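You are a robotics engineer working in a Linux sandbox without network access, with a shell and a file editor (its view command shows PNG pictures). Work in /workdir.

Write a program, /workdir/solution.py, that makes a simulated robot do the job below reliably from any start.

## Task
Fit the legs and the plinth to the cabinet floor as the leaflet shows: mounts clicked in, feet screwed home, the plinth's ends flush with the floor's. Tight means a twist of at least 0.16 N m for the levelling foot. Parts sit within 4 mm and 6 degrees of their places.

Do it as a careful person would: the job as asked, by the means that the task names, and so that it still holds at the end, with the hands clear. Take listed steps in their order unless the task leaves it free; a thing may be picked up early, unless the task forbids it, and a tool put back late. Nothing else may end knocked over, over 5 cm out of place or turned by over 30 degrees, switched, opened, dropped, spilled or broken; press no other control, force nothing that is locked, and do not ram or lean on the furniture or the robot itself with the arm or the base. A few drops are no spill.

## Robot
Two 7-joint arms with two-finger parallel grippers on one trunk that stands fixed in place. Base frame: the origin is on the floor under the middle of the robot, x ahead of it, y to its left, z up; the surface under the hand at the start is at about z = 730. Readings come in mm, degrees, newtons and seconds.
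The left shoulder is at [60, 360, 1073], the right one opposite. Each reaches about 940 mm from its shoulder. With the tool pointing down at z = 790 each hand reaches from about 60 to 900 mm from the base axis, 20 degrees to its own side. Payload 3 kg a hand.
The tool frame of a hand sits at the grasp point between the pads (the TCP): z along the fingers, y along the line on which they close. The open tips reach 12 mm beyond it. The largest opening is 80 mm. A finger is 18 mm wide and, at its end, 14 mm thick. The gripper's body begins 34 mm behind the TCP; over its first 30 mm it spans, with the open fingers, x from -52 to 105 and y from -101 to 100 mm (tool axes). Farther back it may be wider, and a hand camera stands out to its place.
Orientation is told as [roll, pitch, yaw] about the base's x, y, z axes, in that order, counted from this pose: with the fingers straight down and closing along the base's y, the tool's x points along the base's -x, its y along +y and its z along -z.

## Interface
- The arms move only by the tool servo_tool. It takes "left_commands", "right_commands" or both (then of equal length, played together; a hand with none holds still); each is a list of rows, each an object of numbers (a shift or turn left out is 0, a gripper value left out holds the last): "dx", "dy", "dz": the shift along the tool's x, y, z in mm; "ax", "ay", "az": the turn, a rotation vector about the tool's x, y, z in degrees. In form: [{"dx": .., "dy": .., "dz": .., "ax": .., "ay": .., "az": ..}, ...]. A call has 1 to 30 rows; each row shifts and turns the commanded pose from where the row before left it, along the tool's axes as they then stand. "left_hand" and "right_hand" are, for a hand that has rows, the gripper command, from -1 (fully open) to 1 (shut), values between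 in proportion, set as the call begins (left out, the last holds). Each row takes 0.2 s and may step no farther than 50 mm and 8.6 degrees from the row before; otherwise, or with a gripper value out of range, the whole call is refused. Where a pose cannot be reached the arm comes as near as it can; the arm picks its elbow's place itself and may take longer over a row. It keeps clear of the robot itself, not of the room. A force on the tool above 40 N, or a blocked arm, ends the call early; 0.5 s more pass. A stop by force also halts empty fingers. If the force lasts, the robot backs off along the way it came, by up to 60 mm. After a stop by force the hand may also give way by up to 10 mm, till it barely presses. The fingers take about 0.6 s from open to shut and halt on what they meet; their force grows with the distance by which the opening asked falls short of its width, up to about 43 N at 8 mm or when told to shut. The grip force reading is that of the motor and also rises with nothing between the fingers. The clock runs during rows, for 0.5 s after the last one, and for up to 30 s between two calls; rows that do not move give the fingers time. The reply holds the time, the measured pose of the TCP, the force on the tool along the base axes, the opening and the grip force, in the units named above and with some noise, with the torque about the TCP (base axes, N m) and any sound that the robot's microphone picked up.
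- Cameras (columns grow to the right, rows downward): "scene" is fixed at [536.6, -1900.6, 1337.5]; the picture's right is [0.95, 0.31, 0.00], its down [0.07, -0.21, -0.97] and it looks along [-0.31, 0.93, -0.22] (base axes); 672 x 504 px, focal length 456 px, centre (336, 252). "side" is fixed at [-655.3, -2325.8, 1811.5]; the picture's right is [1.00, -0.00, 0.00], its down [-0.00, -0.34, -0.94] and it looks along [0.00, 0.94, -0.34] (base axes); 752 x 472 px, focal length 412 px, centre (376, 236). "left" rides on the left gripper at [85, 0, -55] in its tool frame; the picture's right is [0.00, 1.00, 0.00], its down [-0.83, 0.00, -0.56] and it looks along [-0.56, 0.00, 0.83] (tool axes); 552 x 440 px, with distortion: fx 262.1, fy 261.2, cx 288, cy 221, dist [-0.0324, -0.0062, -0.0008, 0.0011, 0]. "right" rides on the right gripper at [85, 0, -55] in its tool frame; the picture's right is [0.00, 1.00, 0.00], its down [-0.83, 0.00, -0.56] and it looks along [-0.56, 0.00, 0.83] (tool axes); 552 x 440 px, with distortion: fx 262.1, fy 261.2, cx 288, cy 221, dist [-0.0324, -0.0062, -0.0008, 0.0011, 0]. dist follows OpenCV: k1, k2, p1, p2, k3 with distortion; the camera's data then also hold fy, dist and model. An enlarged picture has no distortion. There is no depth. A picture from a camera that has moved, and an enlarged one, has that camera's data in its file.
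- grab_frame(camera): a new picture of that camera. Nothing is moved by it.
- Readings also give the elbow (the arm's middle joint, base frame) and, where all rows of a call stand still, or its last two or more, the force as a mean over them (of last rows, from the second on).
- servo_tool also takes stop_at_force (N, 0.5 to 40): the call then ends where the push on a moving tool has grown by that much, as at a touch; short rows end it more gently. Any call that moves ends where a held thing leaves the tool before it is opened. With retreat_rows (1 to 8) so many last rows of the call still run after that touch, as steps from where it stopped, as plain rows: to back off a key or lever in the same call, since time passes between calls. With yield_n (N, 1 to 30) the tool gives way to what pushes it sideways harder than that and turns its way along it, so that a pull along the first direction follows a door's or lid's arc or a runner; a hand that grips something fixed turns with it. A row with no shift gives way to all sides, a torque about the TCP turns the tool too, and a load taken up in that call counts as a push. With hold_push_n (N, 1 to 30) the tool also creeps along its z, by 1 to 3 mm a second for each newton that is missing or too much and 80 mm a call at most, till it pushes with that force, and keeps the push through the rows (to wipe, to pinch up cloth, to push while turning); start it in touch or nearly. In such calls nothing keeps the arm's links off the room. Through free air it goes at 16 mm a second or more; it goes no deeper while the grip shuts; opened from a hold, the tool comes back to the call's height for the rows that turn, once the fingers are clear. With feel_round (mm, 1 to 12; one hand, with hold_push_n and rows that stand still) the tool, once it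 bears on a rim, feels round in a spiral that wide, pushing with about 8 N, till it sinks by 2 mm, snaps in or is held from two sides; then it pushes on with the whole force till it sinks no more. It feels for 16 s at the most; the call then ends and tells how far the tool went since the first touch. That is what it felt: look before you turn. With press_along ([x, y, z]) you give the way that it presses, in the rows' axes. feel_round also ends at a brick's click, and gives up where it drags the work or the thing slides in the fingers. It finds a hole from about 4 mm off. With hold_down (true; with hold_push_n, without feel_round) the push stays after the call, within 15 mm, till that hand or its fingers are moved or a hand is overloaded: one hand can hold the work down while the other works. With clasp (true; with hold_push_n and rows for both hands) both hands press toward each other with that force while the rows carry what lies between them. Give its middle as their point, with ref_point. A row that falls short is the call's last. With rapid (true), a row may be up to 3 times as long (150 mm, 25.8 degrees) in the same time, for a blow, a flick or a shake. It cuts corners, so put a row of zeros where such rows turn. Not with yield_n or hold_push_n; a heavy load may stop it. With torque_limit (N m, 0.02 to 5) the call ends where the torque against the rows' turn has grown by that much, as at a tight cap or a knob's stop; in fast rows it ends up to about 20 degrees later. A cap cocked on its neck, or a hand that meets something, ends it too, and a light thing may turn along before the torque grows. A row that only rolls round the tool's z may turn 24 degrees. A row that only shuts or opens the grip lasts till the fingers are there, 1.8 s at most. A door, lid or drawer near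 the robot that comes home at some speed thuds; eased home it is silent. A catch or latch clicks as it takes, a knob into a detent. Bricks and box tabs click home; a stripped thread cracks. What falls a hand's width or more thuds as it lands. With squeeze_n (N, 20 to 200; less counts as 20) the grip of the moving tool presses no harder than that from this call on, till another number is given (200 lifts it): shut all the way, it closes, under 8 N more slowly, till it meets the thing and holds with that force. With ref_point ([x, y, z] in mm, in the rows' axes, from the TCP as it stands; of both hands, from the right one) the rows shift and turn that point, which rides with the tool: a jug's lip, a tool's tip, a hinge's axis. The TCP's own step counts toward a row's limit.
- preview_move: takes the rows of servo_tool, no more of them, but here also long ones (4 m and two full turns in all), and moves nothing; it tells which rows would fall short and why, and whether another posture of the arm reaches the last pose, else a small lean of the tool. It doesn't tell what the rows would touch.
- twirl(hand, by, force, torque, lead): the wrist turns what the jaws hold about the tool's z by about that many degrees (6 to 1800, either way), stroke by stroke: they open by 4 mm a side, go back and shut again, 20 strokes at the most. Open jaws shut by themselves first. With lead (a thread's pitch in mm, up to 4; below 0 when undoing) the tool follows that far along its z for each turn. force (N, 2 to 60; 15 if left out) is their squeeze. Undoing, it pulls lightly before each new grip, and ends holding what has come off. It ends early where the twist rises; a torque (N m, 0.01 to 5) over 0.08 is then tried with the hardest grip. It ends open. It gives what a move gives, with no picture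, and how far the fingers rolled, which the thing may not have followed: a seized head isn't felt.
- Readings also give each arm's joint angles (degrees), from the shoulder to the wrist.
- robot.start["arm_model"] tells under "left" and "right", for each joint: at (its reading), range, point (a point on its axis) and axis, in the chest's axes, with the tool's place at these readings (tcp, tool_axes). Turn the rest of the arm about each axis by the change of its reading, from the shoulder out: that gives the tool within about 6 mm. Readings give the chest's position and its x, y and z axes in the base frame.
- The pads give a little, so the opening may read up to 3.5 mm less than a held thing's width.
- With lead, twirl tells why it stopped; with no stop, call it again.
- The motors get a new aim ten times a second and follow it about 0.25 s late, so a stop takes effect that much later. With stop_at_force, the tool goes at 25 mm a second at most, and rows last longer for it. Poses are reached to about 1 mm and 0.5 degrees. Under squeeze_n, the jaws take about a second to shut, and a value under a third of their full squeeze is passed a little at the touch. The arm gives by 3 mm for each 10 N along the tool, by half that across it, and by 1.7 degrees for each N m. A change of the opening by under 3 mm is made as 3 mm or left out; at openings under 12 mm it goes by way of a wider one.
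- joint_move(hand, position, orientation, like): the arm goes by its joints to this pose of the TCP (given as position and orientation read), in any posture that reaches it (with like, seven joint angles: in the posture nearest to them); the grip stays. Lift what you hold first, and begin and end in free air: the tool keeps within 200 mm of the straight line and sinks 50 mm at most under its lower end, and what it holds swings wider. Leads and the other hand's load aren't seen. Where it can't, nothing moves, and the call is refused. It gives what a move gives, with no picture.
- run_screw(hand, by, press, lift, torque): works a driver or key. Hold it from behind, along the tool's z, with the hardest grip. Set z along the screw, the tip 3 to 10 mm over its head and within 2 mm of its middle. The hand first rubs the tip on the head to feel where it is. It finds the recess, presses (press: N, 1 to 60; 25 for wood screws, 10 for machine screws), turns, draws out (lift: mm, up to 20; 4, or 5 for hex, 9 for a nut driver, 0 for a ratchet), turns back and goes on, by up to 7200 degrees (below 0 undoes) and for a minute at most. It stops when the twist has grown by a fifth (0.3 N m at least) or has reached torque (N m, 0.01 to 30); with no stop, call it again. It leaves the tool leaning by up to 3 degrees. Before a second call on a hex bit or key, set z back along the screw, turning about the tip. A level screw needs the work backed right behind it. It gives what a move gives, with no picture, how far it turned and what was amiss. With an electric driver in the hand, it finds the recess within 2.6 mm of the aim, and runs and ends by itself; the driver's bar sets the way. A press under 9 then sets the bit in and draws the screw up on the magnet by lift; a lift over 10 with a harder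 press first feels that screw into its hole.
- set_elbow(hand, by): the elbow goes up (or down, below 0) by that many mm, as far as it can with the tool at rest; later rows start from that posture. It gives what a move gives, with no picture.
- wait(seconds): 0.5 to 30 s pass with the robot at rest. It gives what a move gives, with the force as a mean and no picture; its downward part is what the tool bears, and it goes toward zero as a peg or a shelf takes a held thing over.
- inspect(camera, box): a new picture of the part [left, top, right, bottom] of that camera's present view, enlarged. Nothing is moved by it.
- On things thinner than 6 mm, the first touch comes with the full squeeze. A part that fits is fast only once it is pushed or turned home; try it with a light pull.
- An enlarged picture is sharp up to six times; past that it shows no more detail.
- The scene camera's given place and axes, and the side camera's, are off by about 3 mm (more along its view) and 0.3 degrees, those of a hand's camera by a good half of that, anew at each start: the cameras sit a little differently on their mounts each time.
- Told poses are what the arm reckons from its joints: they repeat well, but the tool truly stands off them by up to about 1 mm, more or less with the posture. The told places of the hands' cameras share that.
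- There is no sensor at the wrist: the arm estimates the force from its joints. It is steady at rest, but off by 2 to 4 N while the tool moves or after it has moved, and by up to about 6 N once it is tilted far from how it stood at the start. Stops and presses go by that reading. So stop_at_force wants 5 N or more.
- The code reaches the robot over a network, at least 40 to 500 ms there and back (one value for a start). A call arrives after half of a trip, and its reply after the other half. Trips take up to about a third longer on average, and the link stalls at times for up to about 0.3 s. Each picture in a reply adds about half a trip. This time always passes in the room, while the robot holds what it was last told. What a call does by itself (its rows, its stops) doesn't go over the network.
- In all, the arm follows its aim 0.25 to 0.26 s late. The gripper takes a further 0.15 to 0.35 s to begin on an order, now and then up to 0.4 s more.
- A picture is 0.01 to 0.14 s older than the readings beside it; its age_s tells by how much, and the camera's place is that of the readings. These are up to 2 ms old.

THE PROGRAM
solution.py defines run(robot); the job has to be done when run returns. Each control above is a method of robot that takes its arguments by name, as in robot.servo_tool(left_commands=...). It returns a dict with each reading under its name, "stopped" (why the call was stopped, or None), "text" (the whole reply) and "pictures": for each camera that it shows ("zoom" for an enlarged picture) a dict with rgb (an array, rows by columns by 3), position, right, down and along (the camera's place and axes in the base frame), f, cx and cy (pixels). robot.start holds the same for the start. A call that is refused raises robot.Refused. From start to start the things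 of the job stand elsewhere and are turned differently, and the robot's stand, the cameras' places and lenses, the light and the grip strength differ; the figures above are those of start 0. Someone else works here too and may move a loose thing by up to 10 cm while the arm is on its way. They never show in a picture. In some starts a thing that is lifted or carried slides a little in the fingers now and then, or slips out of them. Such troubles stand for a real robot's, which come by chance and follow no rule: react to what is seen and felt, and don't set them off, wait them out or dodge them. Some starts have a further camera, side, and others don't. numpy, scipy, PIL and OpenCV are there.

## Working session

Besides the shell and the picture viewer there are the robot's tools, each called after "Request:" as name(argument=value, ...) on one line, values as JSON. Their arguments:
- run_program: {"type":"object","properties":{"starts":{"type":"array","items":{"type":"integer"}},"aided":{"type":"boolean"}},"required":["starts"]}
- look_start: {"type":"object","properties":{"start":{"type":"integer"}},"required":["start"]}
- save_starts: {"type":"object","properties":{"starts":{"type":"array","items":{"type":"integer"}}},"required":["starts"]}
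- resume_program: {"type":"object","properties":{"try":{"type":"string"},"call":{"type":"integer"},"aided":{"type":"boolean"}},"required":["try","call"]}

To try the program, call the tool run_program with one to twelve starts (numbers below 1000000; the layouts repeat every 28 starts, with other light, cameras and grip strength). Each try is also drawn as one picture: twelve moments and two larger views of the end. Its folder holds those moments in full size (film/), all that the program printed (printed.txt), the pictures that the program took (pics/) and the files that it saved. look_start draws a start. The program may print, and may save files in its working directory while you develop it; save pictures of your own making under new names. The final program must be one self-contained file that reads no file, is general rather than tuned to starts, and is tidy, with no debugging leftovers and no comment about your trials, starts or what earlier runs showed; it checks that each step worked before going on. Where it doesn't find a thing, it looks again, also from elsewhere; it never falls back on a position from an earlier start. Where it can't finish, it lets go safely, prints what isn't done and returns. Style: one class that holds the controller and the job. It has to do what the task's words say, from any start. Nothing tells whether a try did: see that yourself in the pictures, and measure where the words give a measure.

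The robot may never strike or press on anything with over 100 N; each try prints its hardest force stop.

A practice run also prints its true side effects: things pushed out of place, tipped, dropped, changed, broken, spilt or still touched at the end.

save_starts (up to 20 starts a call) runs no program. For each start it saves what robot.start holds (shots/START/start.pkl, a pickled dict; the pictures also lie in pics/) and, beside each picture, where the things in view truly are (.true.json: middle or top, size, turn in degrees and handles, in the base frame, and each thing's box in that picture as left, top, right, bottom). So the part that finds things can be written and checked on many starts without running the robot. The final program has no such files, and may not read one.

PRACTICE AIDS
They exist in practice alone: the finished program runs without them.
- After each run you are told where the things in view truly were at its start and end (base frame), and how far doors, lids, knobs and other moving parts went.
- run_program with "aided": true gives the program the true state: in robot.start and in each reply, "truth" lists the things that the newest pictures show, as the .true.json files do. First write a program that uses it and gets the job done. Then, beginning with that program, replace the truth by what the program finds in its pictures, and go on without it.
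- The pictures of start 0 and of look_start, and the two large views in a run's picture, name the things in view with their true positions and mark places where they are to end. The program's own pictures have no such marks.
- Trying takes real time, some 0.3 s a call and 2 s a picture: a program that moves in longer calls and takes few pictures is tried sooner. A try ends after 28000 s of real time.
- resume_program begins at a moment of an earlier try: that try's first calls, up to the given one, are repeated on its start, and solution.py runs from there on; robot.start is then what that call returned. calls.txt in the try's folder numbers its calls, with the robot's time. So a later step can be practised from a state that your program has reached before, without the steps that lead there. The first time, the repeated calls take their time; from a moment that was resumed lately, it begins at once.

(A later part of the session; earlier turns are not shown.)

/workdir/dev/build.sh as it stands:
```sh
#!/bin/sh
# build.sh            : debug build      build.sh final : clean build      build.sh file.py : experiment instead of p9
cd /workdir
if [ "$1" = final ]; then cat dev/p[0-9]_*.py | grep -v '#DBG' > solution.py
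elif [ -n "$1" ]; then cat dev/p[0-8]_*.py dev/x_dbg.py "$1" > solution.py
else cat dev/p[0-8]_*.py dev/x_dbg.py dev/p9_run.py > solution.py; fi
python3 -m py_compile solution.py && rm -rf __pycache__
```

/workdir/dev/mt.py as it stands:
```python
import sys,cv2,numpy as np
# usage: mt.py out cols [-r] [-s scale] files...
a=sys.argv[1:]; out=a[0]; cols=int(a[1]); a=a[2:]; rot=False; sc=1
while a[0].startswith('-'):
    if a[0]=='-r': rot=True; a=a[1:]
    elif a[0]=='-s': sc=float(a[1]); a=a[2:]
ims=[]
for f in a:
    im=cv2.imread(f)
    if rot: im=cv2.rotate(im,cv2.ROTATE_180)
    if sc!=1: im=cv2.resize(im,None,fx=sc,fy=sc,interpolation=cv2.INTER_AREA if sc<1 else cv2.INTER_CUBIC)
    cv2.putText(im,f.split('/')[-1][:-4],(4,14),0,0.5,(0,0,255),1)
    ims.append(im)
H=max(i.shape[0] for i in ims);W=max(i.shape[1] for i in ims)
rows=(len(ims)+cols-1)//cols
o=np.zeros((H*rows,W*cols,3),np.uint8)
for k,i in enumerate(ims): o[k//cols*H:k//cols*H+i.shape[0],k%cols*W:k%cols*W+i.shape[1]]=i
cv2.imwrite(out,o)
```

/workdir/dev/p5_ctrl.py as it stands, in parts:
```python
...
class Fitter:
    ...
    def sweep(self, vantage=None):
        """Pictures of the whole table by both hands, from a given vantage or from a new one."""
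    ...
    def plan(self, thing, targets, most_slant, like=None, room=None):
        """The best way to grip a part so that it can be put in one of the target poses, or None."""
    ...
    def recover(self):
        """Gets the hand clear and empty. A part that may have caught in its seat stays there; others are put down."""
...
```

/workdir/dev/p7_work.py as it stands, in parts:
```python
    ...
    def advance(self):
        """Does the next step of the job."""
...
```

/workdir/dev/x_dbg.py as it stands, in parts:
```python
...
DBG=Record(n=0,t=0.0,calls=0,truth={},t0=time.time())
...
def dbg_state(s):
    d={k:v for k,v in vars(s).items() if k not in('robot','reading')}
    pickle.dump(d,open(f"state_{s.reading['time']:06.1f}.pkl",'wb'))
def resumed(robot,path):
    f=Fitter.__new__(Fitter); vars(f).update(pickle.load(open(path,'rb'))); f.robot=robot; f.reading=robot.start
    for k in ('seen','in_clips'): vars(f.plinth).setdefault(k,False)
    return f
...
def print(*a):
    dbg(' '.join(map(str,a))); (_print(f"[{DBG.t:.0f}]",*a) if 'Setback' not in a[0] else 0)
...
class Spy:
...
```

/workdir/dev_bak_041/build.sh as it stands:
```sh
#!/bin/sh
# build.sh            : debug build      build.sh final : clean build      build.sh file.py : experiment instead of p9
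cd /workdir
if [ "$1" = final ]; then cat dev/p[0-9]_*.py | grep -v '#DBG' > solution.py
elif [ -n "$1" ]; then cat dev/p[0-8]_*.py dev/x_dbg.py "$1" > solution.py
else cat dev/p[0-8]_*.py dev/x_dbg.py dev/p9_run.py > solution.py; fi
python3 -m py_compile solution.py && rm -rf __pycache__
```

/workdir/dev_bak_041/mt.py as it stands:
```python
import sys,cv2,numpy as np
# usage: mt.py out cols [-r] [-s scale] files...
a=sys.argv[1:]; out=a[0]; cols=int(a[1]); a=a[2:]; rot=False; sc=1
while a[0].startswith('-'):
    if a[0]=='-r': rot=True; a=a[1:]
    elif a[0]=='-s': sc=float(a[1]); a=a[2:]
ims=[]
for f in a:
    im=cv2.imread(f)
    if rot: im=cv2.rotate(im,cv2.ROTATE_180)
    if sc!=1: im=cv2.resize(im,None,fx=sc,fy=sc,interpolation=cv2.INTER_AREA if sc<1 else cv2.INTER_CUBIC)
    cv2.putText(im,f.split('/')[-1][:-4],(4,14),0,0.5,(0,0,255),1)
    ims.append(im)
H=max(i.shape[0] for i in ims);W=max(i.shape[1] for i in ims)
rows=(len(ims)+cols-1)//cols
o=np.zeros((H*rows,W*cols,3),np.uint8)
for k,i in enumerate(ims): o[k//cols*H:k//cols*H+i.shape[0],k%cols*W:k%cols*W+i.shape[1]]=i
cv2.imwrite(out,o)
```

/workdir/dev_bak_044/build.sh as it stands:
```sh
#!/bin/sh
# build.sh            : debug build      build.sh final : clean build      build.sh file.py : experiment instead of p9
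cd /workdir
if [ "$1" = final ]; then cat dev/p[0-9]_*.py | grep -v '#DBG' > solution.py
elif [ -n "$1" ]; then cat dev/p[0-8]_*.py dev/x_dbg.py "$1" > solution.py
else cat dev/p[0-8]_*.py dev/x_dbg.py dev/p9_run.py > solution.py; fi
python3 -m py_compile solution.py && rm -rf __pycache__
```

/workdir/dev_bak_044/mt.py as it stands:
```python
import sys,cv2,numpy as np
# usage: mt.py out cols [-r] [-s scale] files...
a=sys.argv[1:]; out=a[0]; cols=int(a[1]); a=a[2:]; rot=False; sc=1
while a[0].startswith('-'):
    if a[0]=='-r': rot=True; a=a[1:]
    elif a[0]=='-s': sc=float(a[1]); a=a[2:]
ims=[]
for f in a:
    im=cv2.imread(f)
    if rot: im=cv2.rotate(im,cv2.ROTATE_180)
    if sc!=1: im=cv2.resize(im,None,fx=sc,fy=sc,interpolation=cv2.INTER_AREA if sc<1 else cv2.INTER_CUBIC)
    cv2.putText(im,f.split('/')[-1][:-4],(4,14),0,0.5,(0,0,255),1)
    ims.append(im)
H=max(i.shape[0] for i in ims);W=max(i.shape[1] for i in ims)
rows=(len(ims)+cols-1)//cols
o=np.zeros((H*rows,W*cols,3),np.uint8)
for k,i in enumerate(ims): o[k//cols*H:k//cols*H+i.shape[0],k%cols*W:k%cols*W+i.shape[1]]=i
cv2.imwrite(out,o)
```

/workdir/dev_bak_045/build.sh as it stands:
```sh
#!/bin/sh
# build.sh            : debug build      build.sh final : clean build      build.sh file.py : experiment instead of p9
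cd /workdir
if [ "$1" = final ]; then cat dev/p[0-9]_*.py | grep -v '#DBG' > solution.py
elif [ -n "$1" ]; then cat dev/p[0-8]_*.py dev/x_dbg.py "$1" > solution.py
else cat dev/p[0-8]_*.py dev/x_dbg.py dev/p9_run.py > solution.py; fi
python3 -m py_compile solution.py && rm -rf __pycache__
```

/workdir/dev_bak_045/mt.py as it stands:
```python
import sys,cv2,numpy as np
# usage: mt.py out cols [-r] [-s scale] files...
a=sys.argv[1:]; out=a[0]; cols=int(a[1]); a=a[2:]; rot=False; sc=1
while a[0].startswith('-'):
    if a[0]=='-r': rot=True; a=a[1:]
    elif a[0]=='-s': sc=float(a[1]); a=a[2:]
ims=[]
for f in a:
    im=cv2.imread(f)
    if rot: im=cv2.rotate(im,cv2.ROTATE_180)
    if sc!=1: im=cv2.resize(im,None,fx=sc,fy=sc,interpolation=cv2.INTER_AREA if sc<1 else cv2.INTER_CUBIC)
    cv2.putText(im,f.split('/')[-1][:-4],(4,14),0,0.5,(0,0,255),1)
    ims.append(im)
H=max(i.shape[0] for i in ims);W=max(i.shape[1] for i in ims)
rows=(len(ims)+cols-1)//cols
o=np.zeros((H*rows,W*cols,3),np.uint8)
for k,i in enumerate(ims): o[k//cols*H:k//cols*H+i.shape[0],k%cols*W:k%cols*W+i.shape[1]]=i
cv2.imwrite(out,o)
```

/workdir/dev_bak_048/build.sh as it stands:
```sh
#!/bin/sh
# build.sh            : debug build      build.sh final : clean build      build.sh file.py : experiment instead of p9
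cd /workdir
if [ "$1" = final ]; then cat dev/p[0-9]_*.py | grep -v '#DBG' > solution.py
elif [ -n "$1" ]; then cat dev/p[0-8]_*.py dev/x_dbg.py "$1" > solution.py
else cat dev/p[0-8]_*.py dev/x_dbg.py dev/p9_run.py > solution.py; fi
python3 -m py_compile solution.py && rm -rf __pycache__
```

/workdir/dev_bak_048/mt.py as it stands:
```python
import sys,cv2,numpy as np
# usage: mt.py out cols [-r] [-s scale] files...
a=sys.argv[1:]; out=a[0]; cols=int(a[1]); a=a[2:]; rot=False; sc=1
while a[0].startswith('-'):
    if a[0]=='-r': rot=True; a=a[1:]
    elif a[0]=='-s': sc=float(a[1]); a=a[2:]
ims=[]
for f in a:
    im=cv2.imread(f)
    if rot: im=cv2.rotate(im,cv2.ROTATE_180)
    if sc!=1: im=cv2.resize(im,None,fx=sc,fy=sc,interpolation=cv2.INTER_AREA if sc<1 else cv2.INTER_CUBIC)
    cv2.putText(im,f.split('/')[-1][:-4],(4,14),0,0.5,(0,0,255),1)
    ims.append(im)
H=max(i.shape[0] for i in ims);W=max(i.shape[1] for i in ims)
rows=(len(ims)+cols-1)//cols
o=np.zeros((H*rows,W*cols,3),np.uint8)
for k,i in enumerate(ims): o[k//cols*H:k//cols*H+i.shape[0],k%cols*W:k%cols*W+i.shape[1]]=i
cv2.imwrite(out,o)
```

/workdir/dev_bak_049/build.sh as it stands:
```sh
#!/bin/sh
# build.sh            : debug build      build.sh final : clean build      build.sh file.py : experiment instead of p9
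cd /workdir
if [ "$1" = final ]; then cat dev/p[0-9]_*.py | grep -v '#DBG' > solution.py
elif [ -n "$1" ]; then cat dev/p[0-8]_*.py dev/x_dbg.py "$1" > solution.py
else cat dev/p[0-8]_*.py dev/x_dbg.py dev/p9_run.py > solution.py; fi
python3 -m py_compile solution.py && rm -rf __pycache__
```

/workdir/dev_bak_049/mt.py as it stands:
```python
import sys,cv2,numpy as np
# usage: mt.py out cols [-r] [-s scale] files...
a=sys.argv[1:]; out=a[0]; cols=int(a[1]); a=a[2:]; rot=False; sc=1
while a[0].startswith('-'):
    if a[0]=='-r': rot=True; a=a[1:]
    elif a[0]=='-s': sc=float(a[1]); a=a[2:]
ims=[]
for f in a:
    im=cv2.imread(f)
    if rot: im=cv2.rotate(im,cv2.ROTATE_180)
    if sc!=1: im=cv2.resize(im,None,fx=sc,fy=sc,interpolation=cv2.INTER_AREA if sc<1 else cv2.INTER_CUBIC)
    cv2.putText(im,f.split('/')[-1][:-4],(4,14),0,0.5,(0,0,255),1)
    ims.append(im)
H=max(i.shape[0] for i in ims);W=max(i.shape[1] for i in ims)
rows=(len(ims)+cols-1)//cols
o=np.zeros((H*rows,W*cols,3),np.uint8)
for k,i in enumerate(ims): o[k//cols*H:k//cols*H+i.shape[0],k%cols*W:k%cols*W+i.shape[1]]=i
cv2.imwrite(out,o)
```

```bash
cd /workdir; cut -c1-170 runs/050_start33/log.txt; grep "right" runs/050_start33/moves.txt | cut -c1-170; python3 dev/mt.py /tmp/m1.png 3 runs/050_start33/f00[2-9].jpg runs/050_start33/f010.jpg
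```

```text
[ 1501s]   f001 fitted foot 0.68 d[-1.0, 1.0, 1.8] r[0.2, -0.3, 0.0]
[ 1501s] pick plinth [718.0, 274.0, 779.0] lean 0 left yaw -87 tilt 0 z 805.0 cost 0.0 real 1541
[ 1510s] unwind left True -38 [ -75.  -48.   31.  147.   23.   78. -139.]
[ 1512s]    now 5 [ -32.  -41.   -4.  149.   -2.   72. -114.] None
[ 1512s] by way of the park to [718.1, 274.4, 870.0] yaw 92.7 lean 180.0
[ 1517s]   f002 stand plinth 0.77 d[0.4, -0.8, 0.2] r[0.0, 0.0, -0.2]
[ 1527s]   carry plinth z 950 950 over 212
[ 1532s]   route [404.6, 117.5, 1041.7] yaw 180.0 lean 179.2 right hand would fall short: row 6, 7 (row 6: the arm would meet the other arm; short by 74.0 mm and 8.0 degr
[ 1532s]   route [404.6, 117.5, 1041.7] yaw 180.0 lean 179.2 right hand would fall short: row 7, 8, 9 (row 7: the arm would meet the other arm; short by 57.0 mm and 6.0 d
[ 1532s]   route [404.6, 117.5, 1041.7] yaw 180.0 lean 179.2 right hand would fall short: row 6, 7 (row 6: the arm would meet the other arm; short by 73.0 mm and 8.0 degr
[ 1532s]   route [404.6, 117.5, 1041.7] yaw 180.0 lean 179.2 right hand would fall short: row 7, 8, 9 (row 7: the arm would meet the other arm; short by 52.0 mm and 6.0 d
[ 1538s]   f003 plinth plinth 0.75 d[0.0, 0.4, -1.7] r[0.1, -0.4, -0.1]
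[ 1538s]   f004 plinth plinth 0.75 d[0.0, 0.4, -1.7] r[0.1, -0.4, -0.1]
[ 1538s]   f005 plinth clip 0.73 d[-0.0, -0.4, -2.4] r[-0.0, -0.0, 0.0]
[ 1538s] plinth in hand [ 0.9  0.3 -0.7] [-0.4  0.1  0.1]
[ 1544s] plinth 23 [ 2.  -0.1 22.4] [-0.1  0.4 -0. ] [-5.  -0.2 -1. ]
[ 1547s] plinth 8 [ 2.2 -0.9  7.6] [-0.1  0.4 -0. ] [-5.7  0.4 -0.2]
[ 1552s] plinth pressed [ 1.9 -0.5 -1. ] [-0.1 -0.1 -0. ] [-9.4  0.9 15.6]
[ 1554s]   f006 plinth plinth 0.84 d[0.0, -0.8, -2.9] r[-0.2, 0.1, -0.1]
[ 1554s]   f007 plinth plinth 0.84 d[0.0, -0.8, -2.9] r[-0.2, 0.1, -0.1]
[ 1554s]   f008 plinth clip 0.92 d[-0.0, -0.9, -2.0] r[-0.0, -0.0, 0.0]
[ 1554s] plinth in hand [ 0.  -0.1  0.9] [ 0.1 -0.2  0.1]
[ 1554s] plinth misses [1.9, 0.4, -1.8] lean 0.3
[ 1560s]   f009 plinth plinth 0.80 d[0.0, -0.4, -3.2] r[-0.2, -0.6, 0.0]
[ 1560s]   f010 plinth plinth 0.80 d[0.0, -0.4, -3.2] r[-0.2, -0.6, 0.0]
[ 1560s]   f011 plinth clip 0.92 d[-0.0, -0.8, -2.4] r[-0.0, -0.0, 0.0]
[ 1560s] plinth misses [0.5, 0.8, -1.2] lean 0.6
[ 1567s] Done.
 1537.8   servo_tool right [337.7, 117.0, 992.3] F[-1.7, -1.3, 1.9] gap 80.0   [-0.4, -21.0, 0.2] J[-33, -60, 88, 127, 54, 55, 28] ['right_hand']
 1554.0   servo_tool right [337.7, 117.4, 963.4] F[0.4, -1.1, 1.0] gap 80.0   [0.0, -21.0, -0.1] J[-34, -60, 92, 128, 57, 51, 28] ['right_hand']
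 1560.5   servo_tool right [337.5, 117.4, 964.5] F[-0.3, -0.7, -0.2] gap 80.0   [0.0, -21.0, -0.1] J[-34, -60, 92, 128, 56, 52, 28] ['right_hand']
```

View /tmp/m1.png

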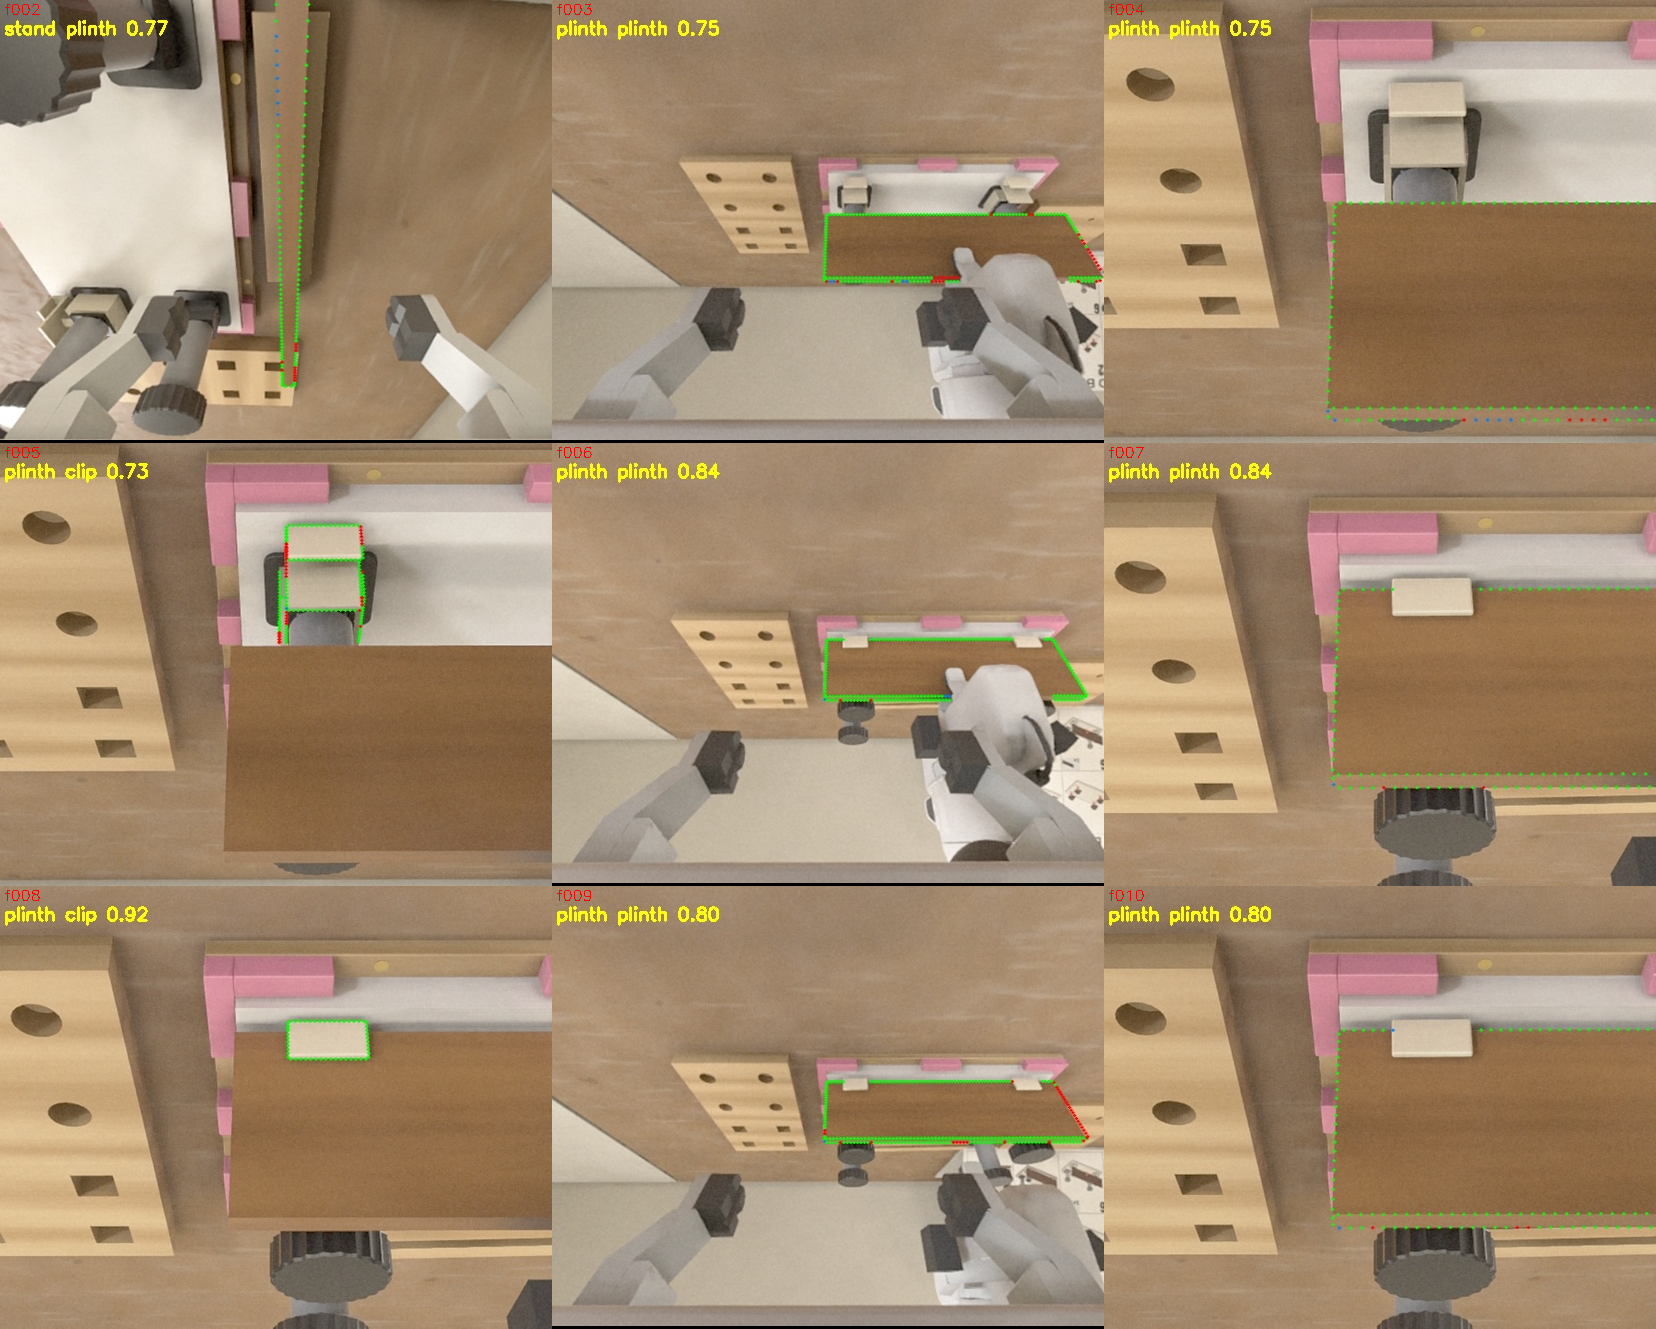

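```bash
cd /workdir; python3 - <<'E'
import glob,re
for f in sorted(glob.glob('runs/0[34]*/moves.txt')):
    L=open(f).read().splitlines()
    for i,l in enumerate(L):
        if 'left the tool' in l:
            def g(l):
                m=re.search(r'^\s*([\d.]+)\s+\S+ (\w+) \[([^\]]*)\] F\[[^\]]*\] gap ([\d.]+)',l); return float(m[1]),m[2],[float(x) for x in m[3].split(',')],float(m[4])
            t,h,p,gap=g(l); j=i-1
            while not (g(L[j])[1]==h and "_hand'" in L[j]): j-=1
            t0,_,p0,gap0=g(L[j])
            print(f[5:16],f"dt {t-t0:5.1f} calls {i-j} width {gap0:4.1f} up {p[2]-p0[2]:4.0f} far {((p[0]-p0[0])**2+(p[1]-p0[1])**2)**.5:4.0f}")
E
for r in 045 048 049; do echo $r lifts $(cat runs/${r}_*/log.txt | grep -c "carry") slips $(cat runs/${r}_*/log.txt | grep -c "Setback.*left the tool"); done
```

```text
032_start0/ dt   7.8 calls 3 width 29.2 up  194 far  249
032_start2/ dt   5.6 calls 2 width 36.7 up  205 far  122
034_start0/ dt   7.5 calls 3 width 46.0 up  141 far  403
034_start12 dt   3.3 calls 2 width 30.0 up  118 far    1
034_start12 dt   4.4 calls 2 width 46.8 up  199 far  114
034_start2/ dt   4.6 calls 2 width 30.1 up  192 far  115
034_start6/ dt   4.2 calls 2 width 28.1 up  155 far  150
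034_start7/ dt   4.5 calls 2 width 30.0 up  216 far   87
034_start7/ dt   3.7 calls 2 width 30.0 up  185 far    1
034_start8/ dt   7.3 calls 2 width 30.0 up  226 far  648
035_start12 dt   1.8 calls 1 width 46.6 up   40 far    0
044_start18 dt   1.5 calls 1 width 30.0 up   40 far    0
044_start24 dt   3.9 calls 2 width 30.0 up  138 far    0
044_start24 dt  21.7 calls 8 width 27.9 up   64 far   71
044_start27 dt   3.1 calls 2 width 51.6 up   44 far    1
044_start27 dt   6.9 calls 2 width 28.1 up  155 far  325
044_start27 dt   4.8 calls 2 width 28.1 up  203 far    5
044_start27 dt   5.6 calls 2 width 28.9 up  153 far  181
044_start8/ dt   8.3 calls 3 width 46.2 up  149 far  449
045_start43 dt   2.8 calls 2 width 30.1 up   55 far   54
045_start49 dt   3.1 calls 2 width 30.0 up   45 far   88
045_start50 dt   2.0 calls 1 width 30.1 up   40 far    0
045_start50 dt   6.9 calls 2 width 27.9 up  130 far  426
045_start50 dt   2.0 calls 1 width 29.1 up   40 far    0
048_start30 dt   5.4 calls 2 width 28.1 up  133 far  305
048_start31 dt   8.8 calls 3 width 30.0 up   94 far  591
048_start34 dt   1.5 calls 1 width 30.0 up   33 far    0
048_start34 dt   1.6 calls 1 width 46.6 up   40 far    0
048_start48 dt   1.8 calls 1 width 46.6 up   40 far    1
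048_start49 dt   6.8 calls 3 width 30.0 up   93 far  310
049_start32 dt   3.7 calls 2 width 46.5 up   88 far   77
049_start44 dt   3.7 calls 2 width 47.0 up  105 far  103
049_start45 dt   3.0 calls 2 width 45.8 up   66 far   52
049_start51 dt   3.9 calls 2 width 29.9 up   52 far   69
049_start51 dt   1.8 calls 1 width 46.4 up   40 far    0
049_start57 dt   3.6 calls 2 width 47.0 up  113 far  118
049_start57 dt   3.2 calls 2 width 46.6 up  102 far   77
049_start57 dt   1.6 calls 1 width 46.7 up   39 far    0
049_start57 dt   6.7 calls 2 width 47.0 up  199 far  219
049_start70 dt   1.8 calls 1 width  9.7 up   40 far    0
045 lifts 240 slips 5
048 lifts 258 slips 6
049 lifts 290 slips 10
```

```bash
cd /workdir; cat > dev/e_pl.py <<'E'
class Dropper(Fitter):
    drop_in=None
    def take(self, plan):
        super().take(plan)
        if plan.thing.kind=='plinth' and not getattr(self,'dropped',0):
            n=len(glob.glob('/workdir/runs/*_start33'))
            self.drop_in=DROPS[n%len(DROPS)]; self.dropped=1
    def servo(self, poses, opening=None, touching=False, **o):
        if self.held and self.held.hand == self.hand and self.drop_in is not None and not touching and not o:
            n = len(poses) - 1
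            if n > self.drop_in:
                k = self.drop_in; self.drop_in = None
                if k: super().servo(poses[:k + 1])
                super().servo(poses[k:k + 3], 80); super().servo([self.aim[self.hand]] * 4, 80)
                print(f"DROP {k} at {np.round(poses[k][:3, 3])}"); self.held = None
                raise RuntimeError("dropped")
            self.drop_in -= n
        return super().servo(poses, opening, touching, **o)
import glob
DROPS=[3,5,6,7,8,10,12,15]
def run(robot):
    f=resumed(Spy(robot),'/workdir/runs/049_start33/state_1500.2.pkl'); f.__class__=Dropper
    f.pushed_from,f.clip_looks=[],[]
    try:
        for _ in range(3): f.advance()
    except RuntimeError: pass
    f.recover(); views=f.sweep(f.vantage); dbg_state(f)
    pickle.dump(views,open('views.pkl','wb'))
    print(str([t for t in DBG.truth if 'board' in t['name']]))
E
dev/build.sh dev/e_pl.py
```

```text
(no output)
```

Request:
resume_program(try="049_start33", call=635, aided=true)

```text
start 33: the program ran to its end; ended at 1573 s after 50 calls; force stops 0; side effects: none; picture: runs/051_start33/film.png
truly, at the start (base frame, mm): cabinet leg middle [651.0, 15.0, 775.0], turned -90.0 degrees; cabinet leg middle [592.0, -214.0, 769.0], turned -99.0 degrees; cabinet leg middle [877.0, 37.0, 769.0], turned 60.0 degrees; cabinet leg middle [913.0, 160.0, 769.0], turned -178.0 degrees; plinth clip middle [412.0, 522.0, 747.0], turned 90.0 degrees; plinth clip middle [389.0, 283.0, 747.0], turned 37.0 degrees; plinth board middle [719.0, 274.0, 778.0], turned -88.0 degrees; leg mount middle [672.0, 656.0, 747.0], turned 7.0 degrees; levelling foot middle [400.0, 203.0, 744.0], turned 86.0 degrees; leg mount middle [826.0, 227.0, 747.0],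 turned 55.0 degrees; levelling foot middle [462.0, 40.0, 746.0], turned 62.0 degrees; leg mount middle [593.0, 652.0, 747.0], turned 179.0 degrees; levelling foot middle [527.0, -174.0, 744.0], turned 125.0 degrees; leg mount middle [515.0, 482.0, 747.0], turned -23.0 degrees; levelling foot middle [761.0, -112.0, 746.0], turned 133.0 degrees; cabinet floor middle [586.0, 250.0, 747.0], turned -90.0 degrees
truly, at the end (base frame, mm): cabinet leg middle [641.0, 138.0, 798.0], turned -90.0 degrees; cabinet leg middle [544.0, 362.0, 798.0], turned 0.0 degrees; cabinet leg middle [641.0, 362.0, 798.0], turned 90.0 degrees; cabinet leg middle [546.0, 138.0, 798.0], turned -178.0 degrees; plinth clip middle [532.0, 137.0, 776.0], turned -89.0 degrees; plinth clip middle [532.0, 362.0, 776.0], turned -90.0 degrees; plinth board middle [572.0, 319.0, 794.0], turned -106.0 degrees; leg mount middle [641.0, 138.0, 763.0], turned 90.0 degrees; levelling foot middle [641.0, 362.0, 838.0], turned 88.0 degrees; leg mount middle [546.0, 362.0, 763.0], turned 90.0 degrees; levelling foot middle [546.0, 138.0, 838.0], turned 2.0 degrees; leg mount middle [641.0, 362.0, 763.0], turned -90.0 degrees; levelling foot middle [641.0, 138.0, 838.0], turned 128.0 degrees; leg mount middle [546.0, 138.0, 763.0], turned -89.0 degrees; levelling foot middle [543.0, 362.0, 839.0], turned 92.0 degrees
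[1532] DROP 7 at [640. 264. 950.]
[1573] [{'name': 'plinth board', 'centre': [572.0, 319.0, 794.0], 'size': [300.0, 10.0, 85.0], 'yaw': -106.0, 'tilt': 31, 'foot_top_z': [755.0, 833.0]}]
```

Request:
resume_program(try="049_start33", call=635, aided=true)

```text
start 33: the program ran to its end; ended at 1575 s after 51 calls; force stops 0; side effects: none; picture: runs/052_start33/film.png
truly, at the start (base frame, mm): cabinet leg middle [651.0, 15.0, 775.0], turned -90.0 degrees; cabinet leg middle [592.0, -214.0, 769.0], turned -99.0 degrees; cabinet leg middle [877.0, 37.0, 769.0], turned 60.0 degrees; cabinet leg middle [913.0, 160.0, 769.0], turned -178.0 degrees; plinth clip middle [412.0, 522.0, 747.0], turned 90.0 degrees; plinth clip middle [389.0, 283.0, 747.0], turned 37.0 degrees; plinth board middle [719.0, 274.0, 778.0], turned -88.0 degrees; leg mount middle [672.0, 656.0, 747.0], turned 7.0 degrees; levelling foot middle [400.0, 203.0, 744.0], turned 86.0 degrees; leg mount middle [826.0, 227.0, 747.0], turned 55.0 degrees; levelling foot middle [462.0, 40.0, 746.0], turned 62.0 degrees; leg mount middle [593.0, 652.0, 747.0], turned 179.0 degrees; levelling foot middle [527.0, -174.0, 744.0], turned 125.0 degrees; leg mount middle [515.0, 482.0, 747.0], turned -23.0 degrees; levelling foot middle [761.0, -112.0, 746.0], turned 133.0 degrees; cabinet floor middle [586.0, 250.0, 747.0], turned -90.0 degrees
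truly, at the end (base frame, mm): cabinet leg middle [642.0, 138.0, 798.0], turned -90.0 degrees; cabinet leg middle [547.0, 362.0, 798.0], turned 0.0 degrees; cabinet leg middle [641.0, 362.0, 798.0], turned 90.0 degrees; cabinet leg middle [546.0, 137.0, 798.0], turned -179.0 degrees; plinth clip middle [533.0, 137.0, 776.0], turned -89.0 degrees; plinth clip middle [533.0, 362.0, 776.0], turned -90.0 degrees; plinth board middle [582.0, 252.0, 798.0], turned -89.0 degrees; leg mount middle [641.0, 138.0, 763.0], turned 90.0 degrees; levelling foot middle [641.0, 362.0, 838.0], turned 88.0 degrees; leg mount middle [546.0, 362.0, 763.0], turned 90.0 degrees; levelling foot middle [546.0, 137.0, 838.0], turned 2.0 degrees; leg mount middle [641.0, 362.0, 763.0], turned -90.0 degrees; levelling foot middle [642.0, 138.0, 838.0], turned 128.0 degrees; leg mount middle [546.0, 138.0, 763.0], turned -89.0 degrees; levelling foot middle [547.0, 362.0, 838.0], turned 92.0 degrees
[1534] DROP 8 at [613. 268. 950.]
[1575] [{'name': 'plinth board', 'centre': [582.0, 252.0, 798.0], 'size': [300.0, 10.0, 85.0], 'yaw': -89.0, 'tilt': 0, 'foot_top_z': [756.0, 841.0]}]
```

Request:
resume_program(try="049_start33", call=635, aided=true)

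```text
start 33: the program ran to its end; ended at 1573 s after 50 calls; force stops 0; side effects: none; picture: runs/053_start33/film.png
truly, at the start (base frame, mm): cabinet leg middle [651.0, 15.0, 775.0], turned -90.0 degrees; cabinet leg middle [592.0, -214.0, 769.0], turned -99.0 degrees; cabinet leg middle [877.0, 37.0, 769.0], turned 60.0 degrees; cabinet leg middle [913.0, 160.0, 769.0], turned -178.0 degrees; plinth clip middle [412.0, 522.0, 747.0], turned 90.0 degrees; plinth clip middle [389.0, 283.0, 747.0], turned 37.0 degrees; plinth board middle [719.0, 274.0, 778.0], turned -88.0 degrees; leg mount middle [672.0, 656.0, 747.0], turned 7.0 degrees; levelling foot middle [400.0, 203.0, 744.0], turned 86.0 degrees; leg mount middle [826.0, 227.0, 747.0], turned 55.0 degrees; levelling foot middle [462.0, 40.0, 746.0], turned 62.0 degrees; leg mount middle [593.0, 652.0, 747.0], turned 179.0 degrees; levelling foot middle [527.0, -174.0, 744.0], turned 125.0 degrees; leg mount middle [515.0, 482.0, 747.0], turned -23.0 degrees; levelling foot middle [761.0, -112.0, 746.0], turned 133.0 degrees; cabinet floor middle [586.0, 250.0, 747.0], turned -90.0 degrees
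truly, at the end (base frame, mm): cabinet leg middle [641.0, 138.0, 798.0], turned -89.0 degrees; cabinet leg middle [546.0, 362.0, 798.0], turned 0.0 degrees; cabinet leg middle [641.0, 362.0, 798.0], turned 91.0 degrees; cabinet leg middle [546.0, 138.0, 798.0], turned -179.0 degrees; plinth clip middle [532.0, 138.0, 776.0], turned -89.0 degrees; plinth clip middle [532.0, 362.0, 776.0], turned -90.0 degrees; plinth board middle [385.0, 249.0, 735.0], turned -89.0 degrees; leg mount middle [641.0, 138.0, 763.0], turned 90.0 degrees; levelling foot middle [641.0, 362.0, 838.0], turned 89.0 degrees; leg mount middle [546.0, 362.0, 763.0], turned 90.0 degrees; levelling foot middle [546.0, 138.0, 838.0], turned 1.0 degrees; leg mount middle [641.0, 362.0, 763.0], turned -90.0 degrees; levelling foot middle [641.0, 138.0, 838.0], turned 129.0 degrees; leg mount middle [546.0, 138.0, 763.0], turned -89.0 degrees; levelling foot middle [546.0, 362.0, 838.0], turned 92.0 degrees
[1533] DROP 10 at [561. 255. 950.]
[1573] [{'name': 'plinth board', 'centre': [385.0, 249.0, 735.0], 'size': [300.0, 10.0, 85.0], 'yaw': -89.0, 'tilt': 90, 'foot_top_z': [730.0, 740.0]}]
```

Request:
resume_program(try="049_start33", call=635, aided=true)

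```text
start 33: the program ran to its end; ended at 1576 s after 50 calls; force stops 0; side effects: none; picture: runs/054_start33/film.png
truly, at the start (base frame, mm): cabinet leg middle [651.0, 15.0, 775.0], turned -90.0 degrees; cabinet leg middle [592.0, -214.0, 769.0], turned -99.0 degrees; cabinet leg middle [877.0, 37.0, 769.0], turned 60.0 degrees; cabinet leg middle [913.0, 160.0, 769.0], turned -178.0 degrees; plinth clip middle [412.0, 522.0, 747.0], turned 90.0 degrees; plinth clip middle [389.0, 283.0, 747.0], turned 37.0 degrees; plinth board middle [719.0, 274.0, 778.0], turned -88.0 degrees; leg mount middle [672.0, 656.0, 747.0], turned 7.0 degrees; levelling foot middle [400.0, 203.0, 744.0], turned 86.0 degrees; leg mount middle [826.0, 227.0, 747.0], turned 55.0 degrees; levelling foot middle [462.0, 40.0, 746.0], turned 62.0 degrees; leg mount middle [593.0, 652.0, 747.0], turned 179.0 degrees; levelling foot middle [527.0, -174.0, 744.0], turned 125.0 degrees; leg mount middle [515.0, 482.0, 747.0], turned -23.0 degrees; levelling foot middle [761.0, -112.0, 746.0], turned 133.0 degrees; cabinet floor middle [586.0, 250.0, 747.0], turned -90.0 degrees
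truly, at the end (base frame, mm): cabinet leg middle [642.0, 138.0, 798.0], turned -90.0 degrees; cabinet leg middle [546.0, 362.0, 798.0], turned 1.0 degrees; cabinet leg middle [641.0, 362.0, 798.0], turned 89.0 degrees; cabinet leg middle [547.0, 138.0, 798.0], turned -178.0 degrees; plinth clip middle [533.0, 138.0, 776.0], turned -89.0 degrees; plinth clip middle [532.0, 362.0, 776.0], turned -90.0 degrees; plinth board middle [508.0, 250.0, 804.0], turned -90.0 degrees; leg mount middle [641.0, 138.0, 763.0], turned 90.0 degrees; levelling foot middle [641.0, 362.0, 838.0], turned 87.0 degrees; leg mount middle [546.0, 362.0, 763.0], turned 90.0 degrees; levelling foot middle [547.0, 138.0, 838.0], turned 2.0 degrees; leg mount middle [641.0, 362.0, 763.0], turned -90.0 degrees; levelling foot middle [642.0, 138.0, 838.0], turned 128.0 degrees; leg mount middle [546.0, 138.0, 763.0], turned -89.0 degrees; levelling foot middle [546.0, 362.0, 838.0], turned 93.0 degrees
[1536] DROP 0 at [508. 249. 950.]
[1576] [{'name': 'plinth board', 'centre': [508.0, 250.0, 804.0], 'size': [300.0, 10.0, 85.0], 'yaw': -90.0, 'tilt': 1, 'foot_top_z': [762.0, 847.0]}]
```

Request:
resume_program(try="049_start33", call=635, aided=true)

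```text
start 33: the program ran to its end; ended at 1578 s after 51 calls; force stops 0; side effects: none; picture: runs/055_start33/film.png
truly, at the start (base frame, mm): cabinet leg middle [651.0, 15.0, 775.0], turned -90.0 degrees; cabinet leg middle [592.0, -214.0, 769.0], turned -99.0 degrees; cabinet leg middle [877.0, 37.0, 769.0], turned 60.0 degrees; cabinet leg middle [913.0, 160.0, 769.0], turned -178.0 degrees; plinth clip middle [412.0, 522.0, 747.0], turned 90.0 degrees; plinth clip middle [389.0, 283.0, 747.0], turned 37.0 degrees; plinth board middle [719.0, 274.0, 778.0], turned -88.0 degrees; leg mount middle [672.0, 656.0, 747.0], turned 7.0 degrees; levelling foot middle [400.0, 203.0, 744.0], turned 86.0 degrees; leg mount middle [826.0, 227.0, 747.0], turned 55.0 degrees; levelling foot middle [462.0, 40.0, 746.0], turned 62.0 degrees; leg mount middle [593.0, 652.0, 747.0], turned 179.0 degrees; levelling foot middle [527.0, -174.0, 744.0], turned 125.0 degrees; leg mount middle [515.0, 482.0, 747.0], turned -23.0 degrees; levelling foot middle [761.0, -112.0, 746.0], turned 133.0 degrees; cabinet floor middle [586.0, 250.0, 747.0], turned -90.0 degrees
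truly, at the end (base frame, mm): cabinet leg middle [641.0, 138.0, 798.0], turned -89.0 degrees; cabinet leg middle [546.0, 362.0, 798.0], turned 1.0 degrees; cabinet leg middle [641.0, 362.0, 798.0], turned 91.0 degrees; cabinet leg middle [546.0, 138.0, 798.0], turned -178.0 degrees; plinth clip middle [532.0, 138.0, 776.0], turned -89.0 degrees; plinth clip middle [532.0, 362.0, 776.0], turned -90.0 degrees; plinth board middle [508.0, 247.0, 804.0], turned -90.0 degrees; leg mount middle [641.0, 138.0, 763.0], turned 90.0 degrees; levelling foot middle [641.0, 362.0, 838.0], turned 89.0 degrees; leg mount middle [546.0, 362.0, 763.0], turned 90.0 degrees; levelling foot middle [546.0, 138.0, 838.0], turned 2.0 degrees; leg mount middle [641.0, 362.0, 763.0], turned -90.0 degrees; levelling foot middle [641.0, 138.0, 838.0], turned 129.0 degrees; leg mount middle [546.0, 138.0, 763.0], turned -89.0 degrees; levelling foot middle [546.0, 362.0, 838.0], turned 93.0 degrees
[1535] DROP 3 at [508. 249. 914.]
[1577] [{'name': 'plinth board', 'centre': [508.0, 247.0, 804.0], 'size': [300.0, 10.0, 85.0], 'yaw': -90.0, 'tilt': 0, 'foot_top_z': [762.0, 847.0]}]
```

Request:
resume_program(try="049_start33", call=635, aided=true)

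```text
start 33: the program ran to its end; ended at 1575 s after 50 calls; force stops 0; side effects: none; picture: runs/056_start33/film.png
truly, at the start (base frame, mm): cabinet leg middle [651.0, 15.0, 775.0], turned -90.0 degrees; cabinet leg middle [592.0, -214.0, 769.0], turned -99.0 degrees; cabinet leg middle [877.0, 37.0, 769.0], turned 60.0 degrees; cabinet leg middle [913.0, 160.0, 769.0], turned -178.0 degrees; plinth clip middle [412.0, 522.0, 747.0], turned 90.0 degrees; plinth clip middle [389.0, 283.0, 747.0], turned 37.0 degrees; plinth board middle [719.0, 274.0, 778.0], turned -88.0 degrees; leg mount middle [672.0, 656.0, 747.0], turned 7.0 degrees; levelling foot middle [400.0, 203.0, 744.0], turned 86.0 degrees; leg mount middle [826.0, 227.0, 747.0], turned 55.0 degrees; levelling foot middle [462.0, 40.0, 746.0], turned 62.0 degrees; leg mount middle [593.0, 652.0, 747.0], turned 179.0 degrees; levelling foot middle [527.0, -174.0, 744.0], turned 125.0 degrees; leg mount middle [515.0, 482.0, 747.0], turned -23.0 degrees; levelling foot middle [761.0, -112.0, 746.0], turned 133.0 degrees; cabinet floor middle [586.0, 250.0, 747.0], turned -90.0 degrees
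truly, at the end (base frame, mm): cabinet leg middle [641.0, 138.0, 798.0], turned -89.0 degrees; cabinet leg middle [546.0, 362.0, 798.0], turned 1.0 degrees; cabinet leg middle [641.0, 362.0, 798.0], turned 91.0 degrees; cabinet leg middle [546.0, 138.0, 798.0], turned -178.0 degrees; plinth clip middle [532.0, 137.0, 776.0], turned -89.0 degrees; plinth clip middle [532.0, 362.0, 776.0], turned -90.0 degrees; plinth board middle [716.0, 283.0, 778.0], turned -86.0 degrees; leg mount middle [641.0, 138.0, 763.0], turned 90.0 degrees; levelling foot middle [641.0, 362.0, 838.0], turned 89.0 degrees; leg mount middle [546.0, 362.0, 763.0], turned 90.0 degrees; levelling foot middle [546.0, 138.0, 838.0], turned 2.0 degrees; leg mount middle [641.0, 362.0, 763.0], turned -90.0 degrees; levelling foot middle [641.0, 138.0, 838.0], turned 129.0 degrees; leg mount middle [546.0, 138.0, 763.0], turned -89.0 degrees; levelling foot middle [546.0, 362.0, 838.0], turned 93.0 degrees
[1535] DROP 3 at [718. 273. 924.]
[1575] [{'name': 'plinth board', 'centre': [716.0, 283.0, 778.0], 'size': [300.0, 10.0, 85.0], 'yaw': -86.0, 'tilt': 0, 'foot_top_z': [736.0, 821.0]}]
```

Request:
resume_program(try="049_start33", call=635, aided=true)

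```text
start 33: the program ran to its end; ended at 1572 s after 50 calls; force stops 0; side effects: none; picture: runs/057_start33/film.png
truly, at the start (base frame, mm): cabinet leg middle [651.0, 15.0, 775.0], turned -90.0 degrees; cabinet leg middle [592.0, -214.0, 769.0], turned -99.0 degrees; cabinet leg middle [877.0, 37.0, 769.0], turned 60.0 degrees; cabinet leg middle [913.0, 160.0, 769.0], turned -178.0 degrees; plinth clip middle [412.0, 522.0, 747.0], turned 90.0 degrees; plinth clip middle [389.0, 283.0, 747.0], turned 37.0 degrees; plinth board middle [719.0, 274.0, 778.0], turned -88.0 degrees; leg mount middle [672.0, 656.0, 747.0], turned 7.0 degrees; levelling foot middle [400.0, 203.0, 744.0], turned 86.0 degrees; leg mount middle [826.0, 227.0, 747.0], turned 55.0 degrees; levelling foot middle [462.0, 40.0, 746.0], turned 62.0 degrees; leg mount middle [593.0, 652.0, 747.0], turned 179.0 degrees; levelling foot middle [527.0, -174.0, 744.0], turned 125.0 degrees; leg mount middle [515.0, 482.0, 747.0], turned -23.0 degrees; levelling foot middle [761.0, -112.0, 746.0], turned 133.0 degrees; cabinet floor middle [586.0, 250.0, 747.0], turned -90.0 degrees
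truly, at the end (base frame, mm): cabinet leg middle [641.0, 138.0, 798.0], turned -90.0 degrees; cabinet leg middle [546.0, 362.0, 798.0], turned 0.0 degrees; cabinet leg middle [641.0, 362.0, 798.0], turned 90.0 degrees; cabinet leg middle [546.0, 138.0, 798.0], turned -178.0 degrees; plinth clip middle [532.0, 137.0, 776.0], turned -89.0 degrees; plinth clip middle [532.0, 362.0, 776.0], turned -90.0 degrees; plinth board middle [757.0, 275.0, 753.0], turned -74.0 degrees; leg mount middle [641.0, 138.0, 763.0], turned 90.0 degrees; levelling foot middle [641.0, 362.0, 838.0], turned 88.0 degrees; leg mount middle [546.0, 362.0, 763.0], turned 90.0 degrees; levelling foot middle [546.0, 138.0, 838.0], turned 2.0 degrees; leg mount middle [641.0, 362.0, 763.0], turned -90.0 degrees; levelling foot middle [641.0, 138.0, 838.0], turned 128.0 degrees; leg mount middle [546.0, 138.0, 763.0], turned -89.0 degrees; levelling foot middle [546.0, 362.0, 838.0], turned 93.0 degrees
[1532] DROP 5 at [692. 270. 950.]
[1571] [{'name': 'plinth board', 'centre': [757.0, 275.0, 753.0], 'size': [300.0, 10.0, 85.0], 'yaw': -74.0, 'tilt': 103, 'foot_top_z': [730.0, 776.0]}]
```

Request:
resume_program(try="049_start33", call=635, aided=true)

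```text
start 33: the program ran to its end; ended at 1573 s after 51 calls; force stops 0; side effects: none; picture: runs/058_start33/film.png
truly, at the start (base frame, mm): cabinet leg middle [651.0, 15.0, 775.0], turned -90.0 degrees; cabinet leg middle [592.0, -214.0, 769.0], turned -99.0 degrees; cabinet leg middle [877.0, 37.0, 769.0], turned 60.0 degrees; cabinet leg middle [913.0, 160.0, 769.0], turned -178.0 degrees; plinth clip middle [412.0, 522.0, 747.0], turned 90.0 degrees; plinth clip middle [389.0, 283.0, 747.0], turned 37.0 degrees; plinth board middle [719.0, 274.0, 778.0], turned -88.0 degrees; leg mount middle [672.0, 656.0, 747.0], turned 7.0 degrees; levelling foot middle [400.0, 203.0, 744.0], turned 86.0 degrees; leg mount middle [826.0, 227.0, 747.0], turned 55.0 degrees; levelling foot middle [462.0, 40.0, 746.0], turned 62.0 degrees; leg mount middle [593.0, 652.0, 747.0], turned 179.0 degrees; levelling foot middle [527.0, -174.0, 744.0], turned 125.0 degrees; leg mount middle [515.0, 482.0, 747.0], turned -23.0 degrees; levelling foot middle [761.0, -112.0, 746.0], turned 133.0 degrees; cabinet floor middle [586.0, 250.0, 747.0], turned -90.0 degrees
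truly, at the end (base frame, mm): cabinet leg middle [641.0, 138.0, 798.0], turned -89.0 degrees; cabinet leg middle [546.0, 362.0, 798.0], turned 1.0 degrees; cabinet leg middle [641.0, 361.0, 798.0], turned 90.0 degrees; cabinet leg middle [546.0, 138.0, 798.0], turned -178.0 degrees; plinth clip middle [532.0, 137.0, 776.0], turned -89.0 degrees; plinth clip middle [532.0, 362.0, 776.0], turned -90.0 degrees; plinth board middle [588.0, 260.0, 858.0], turned -88.0 degrees; leg mount middle [641.0, 138.0, 763.0], turned 90.0 degrees; levelling foot middle [641.0, 361.0, 838.0], turned 87.0 degrees; leg mount middle [546.0, 362.0, 763.0], turned 90.0 degrees; levelling foot middle [546.0, 138.0, 838.0], turned 2.0 degrees; leg mount middle [641.0, 362.0, 763.0], turned -90.0 degrees; levelling foot middle [641.0, 138.0, 838.0], turned 129.0 degrees; leg mount middle [546.0, 138.0, 763.0], turned -89.0 degrees; levelling foot middle [546.0, 362.0, 838.0], turned 93.0 degrees
[1533] DROP 6 at [666. 267. 950.]
[1572] [{'name': 'plinth board', 'centre': [588.0, 260.0, 858.0], 'size': [300.0, 10.0, 85.0], 'yaw': -88.0, 'tilt': 90, 'foot_top_z': [853.0, 863.0]}]
```

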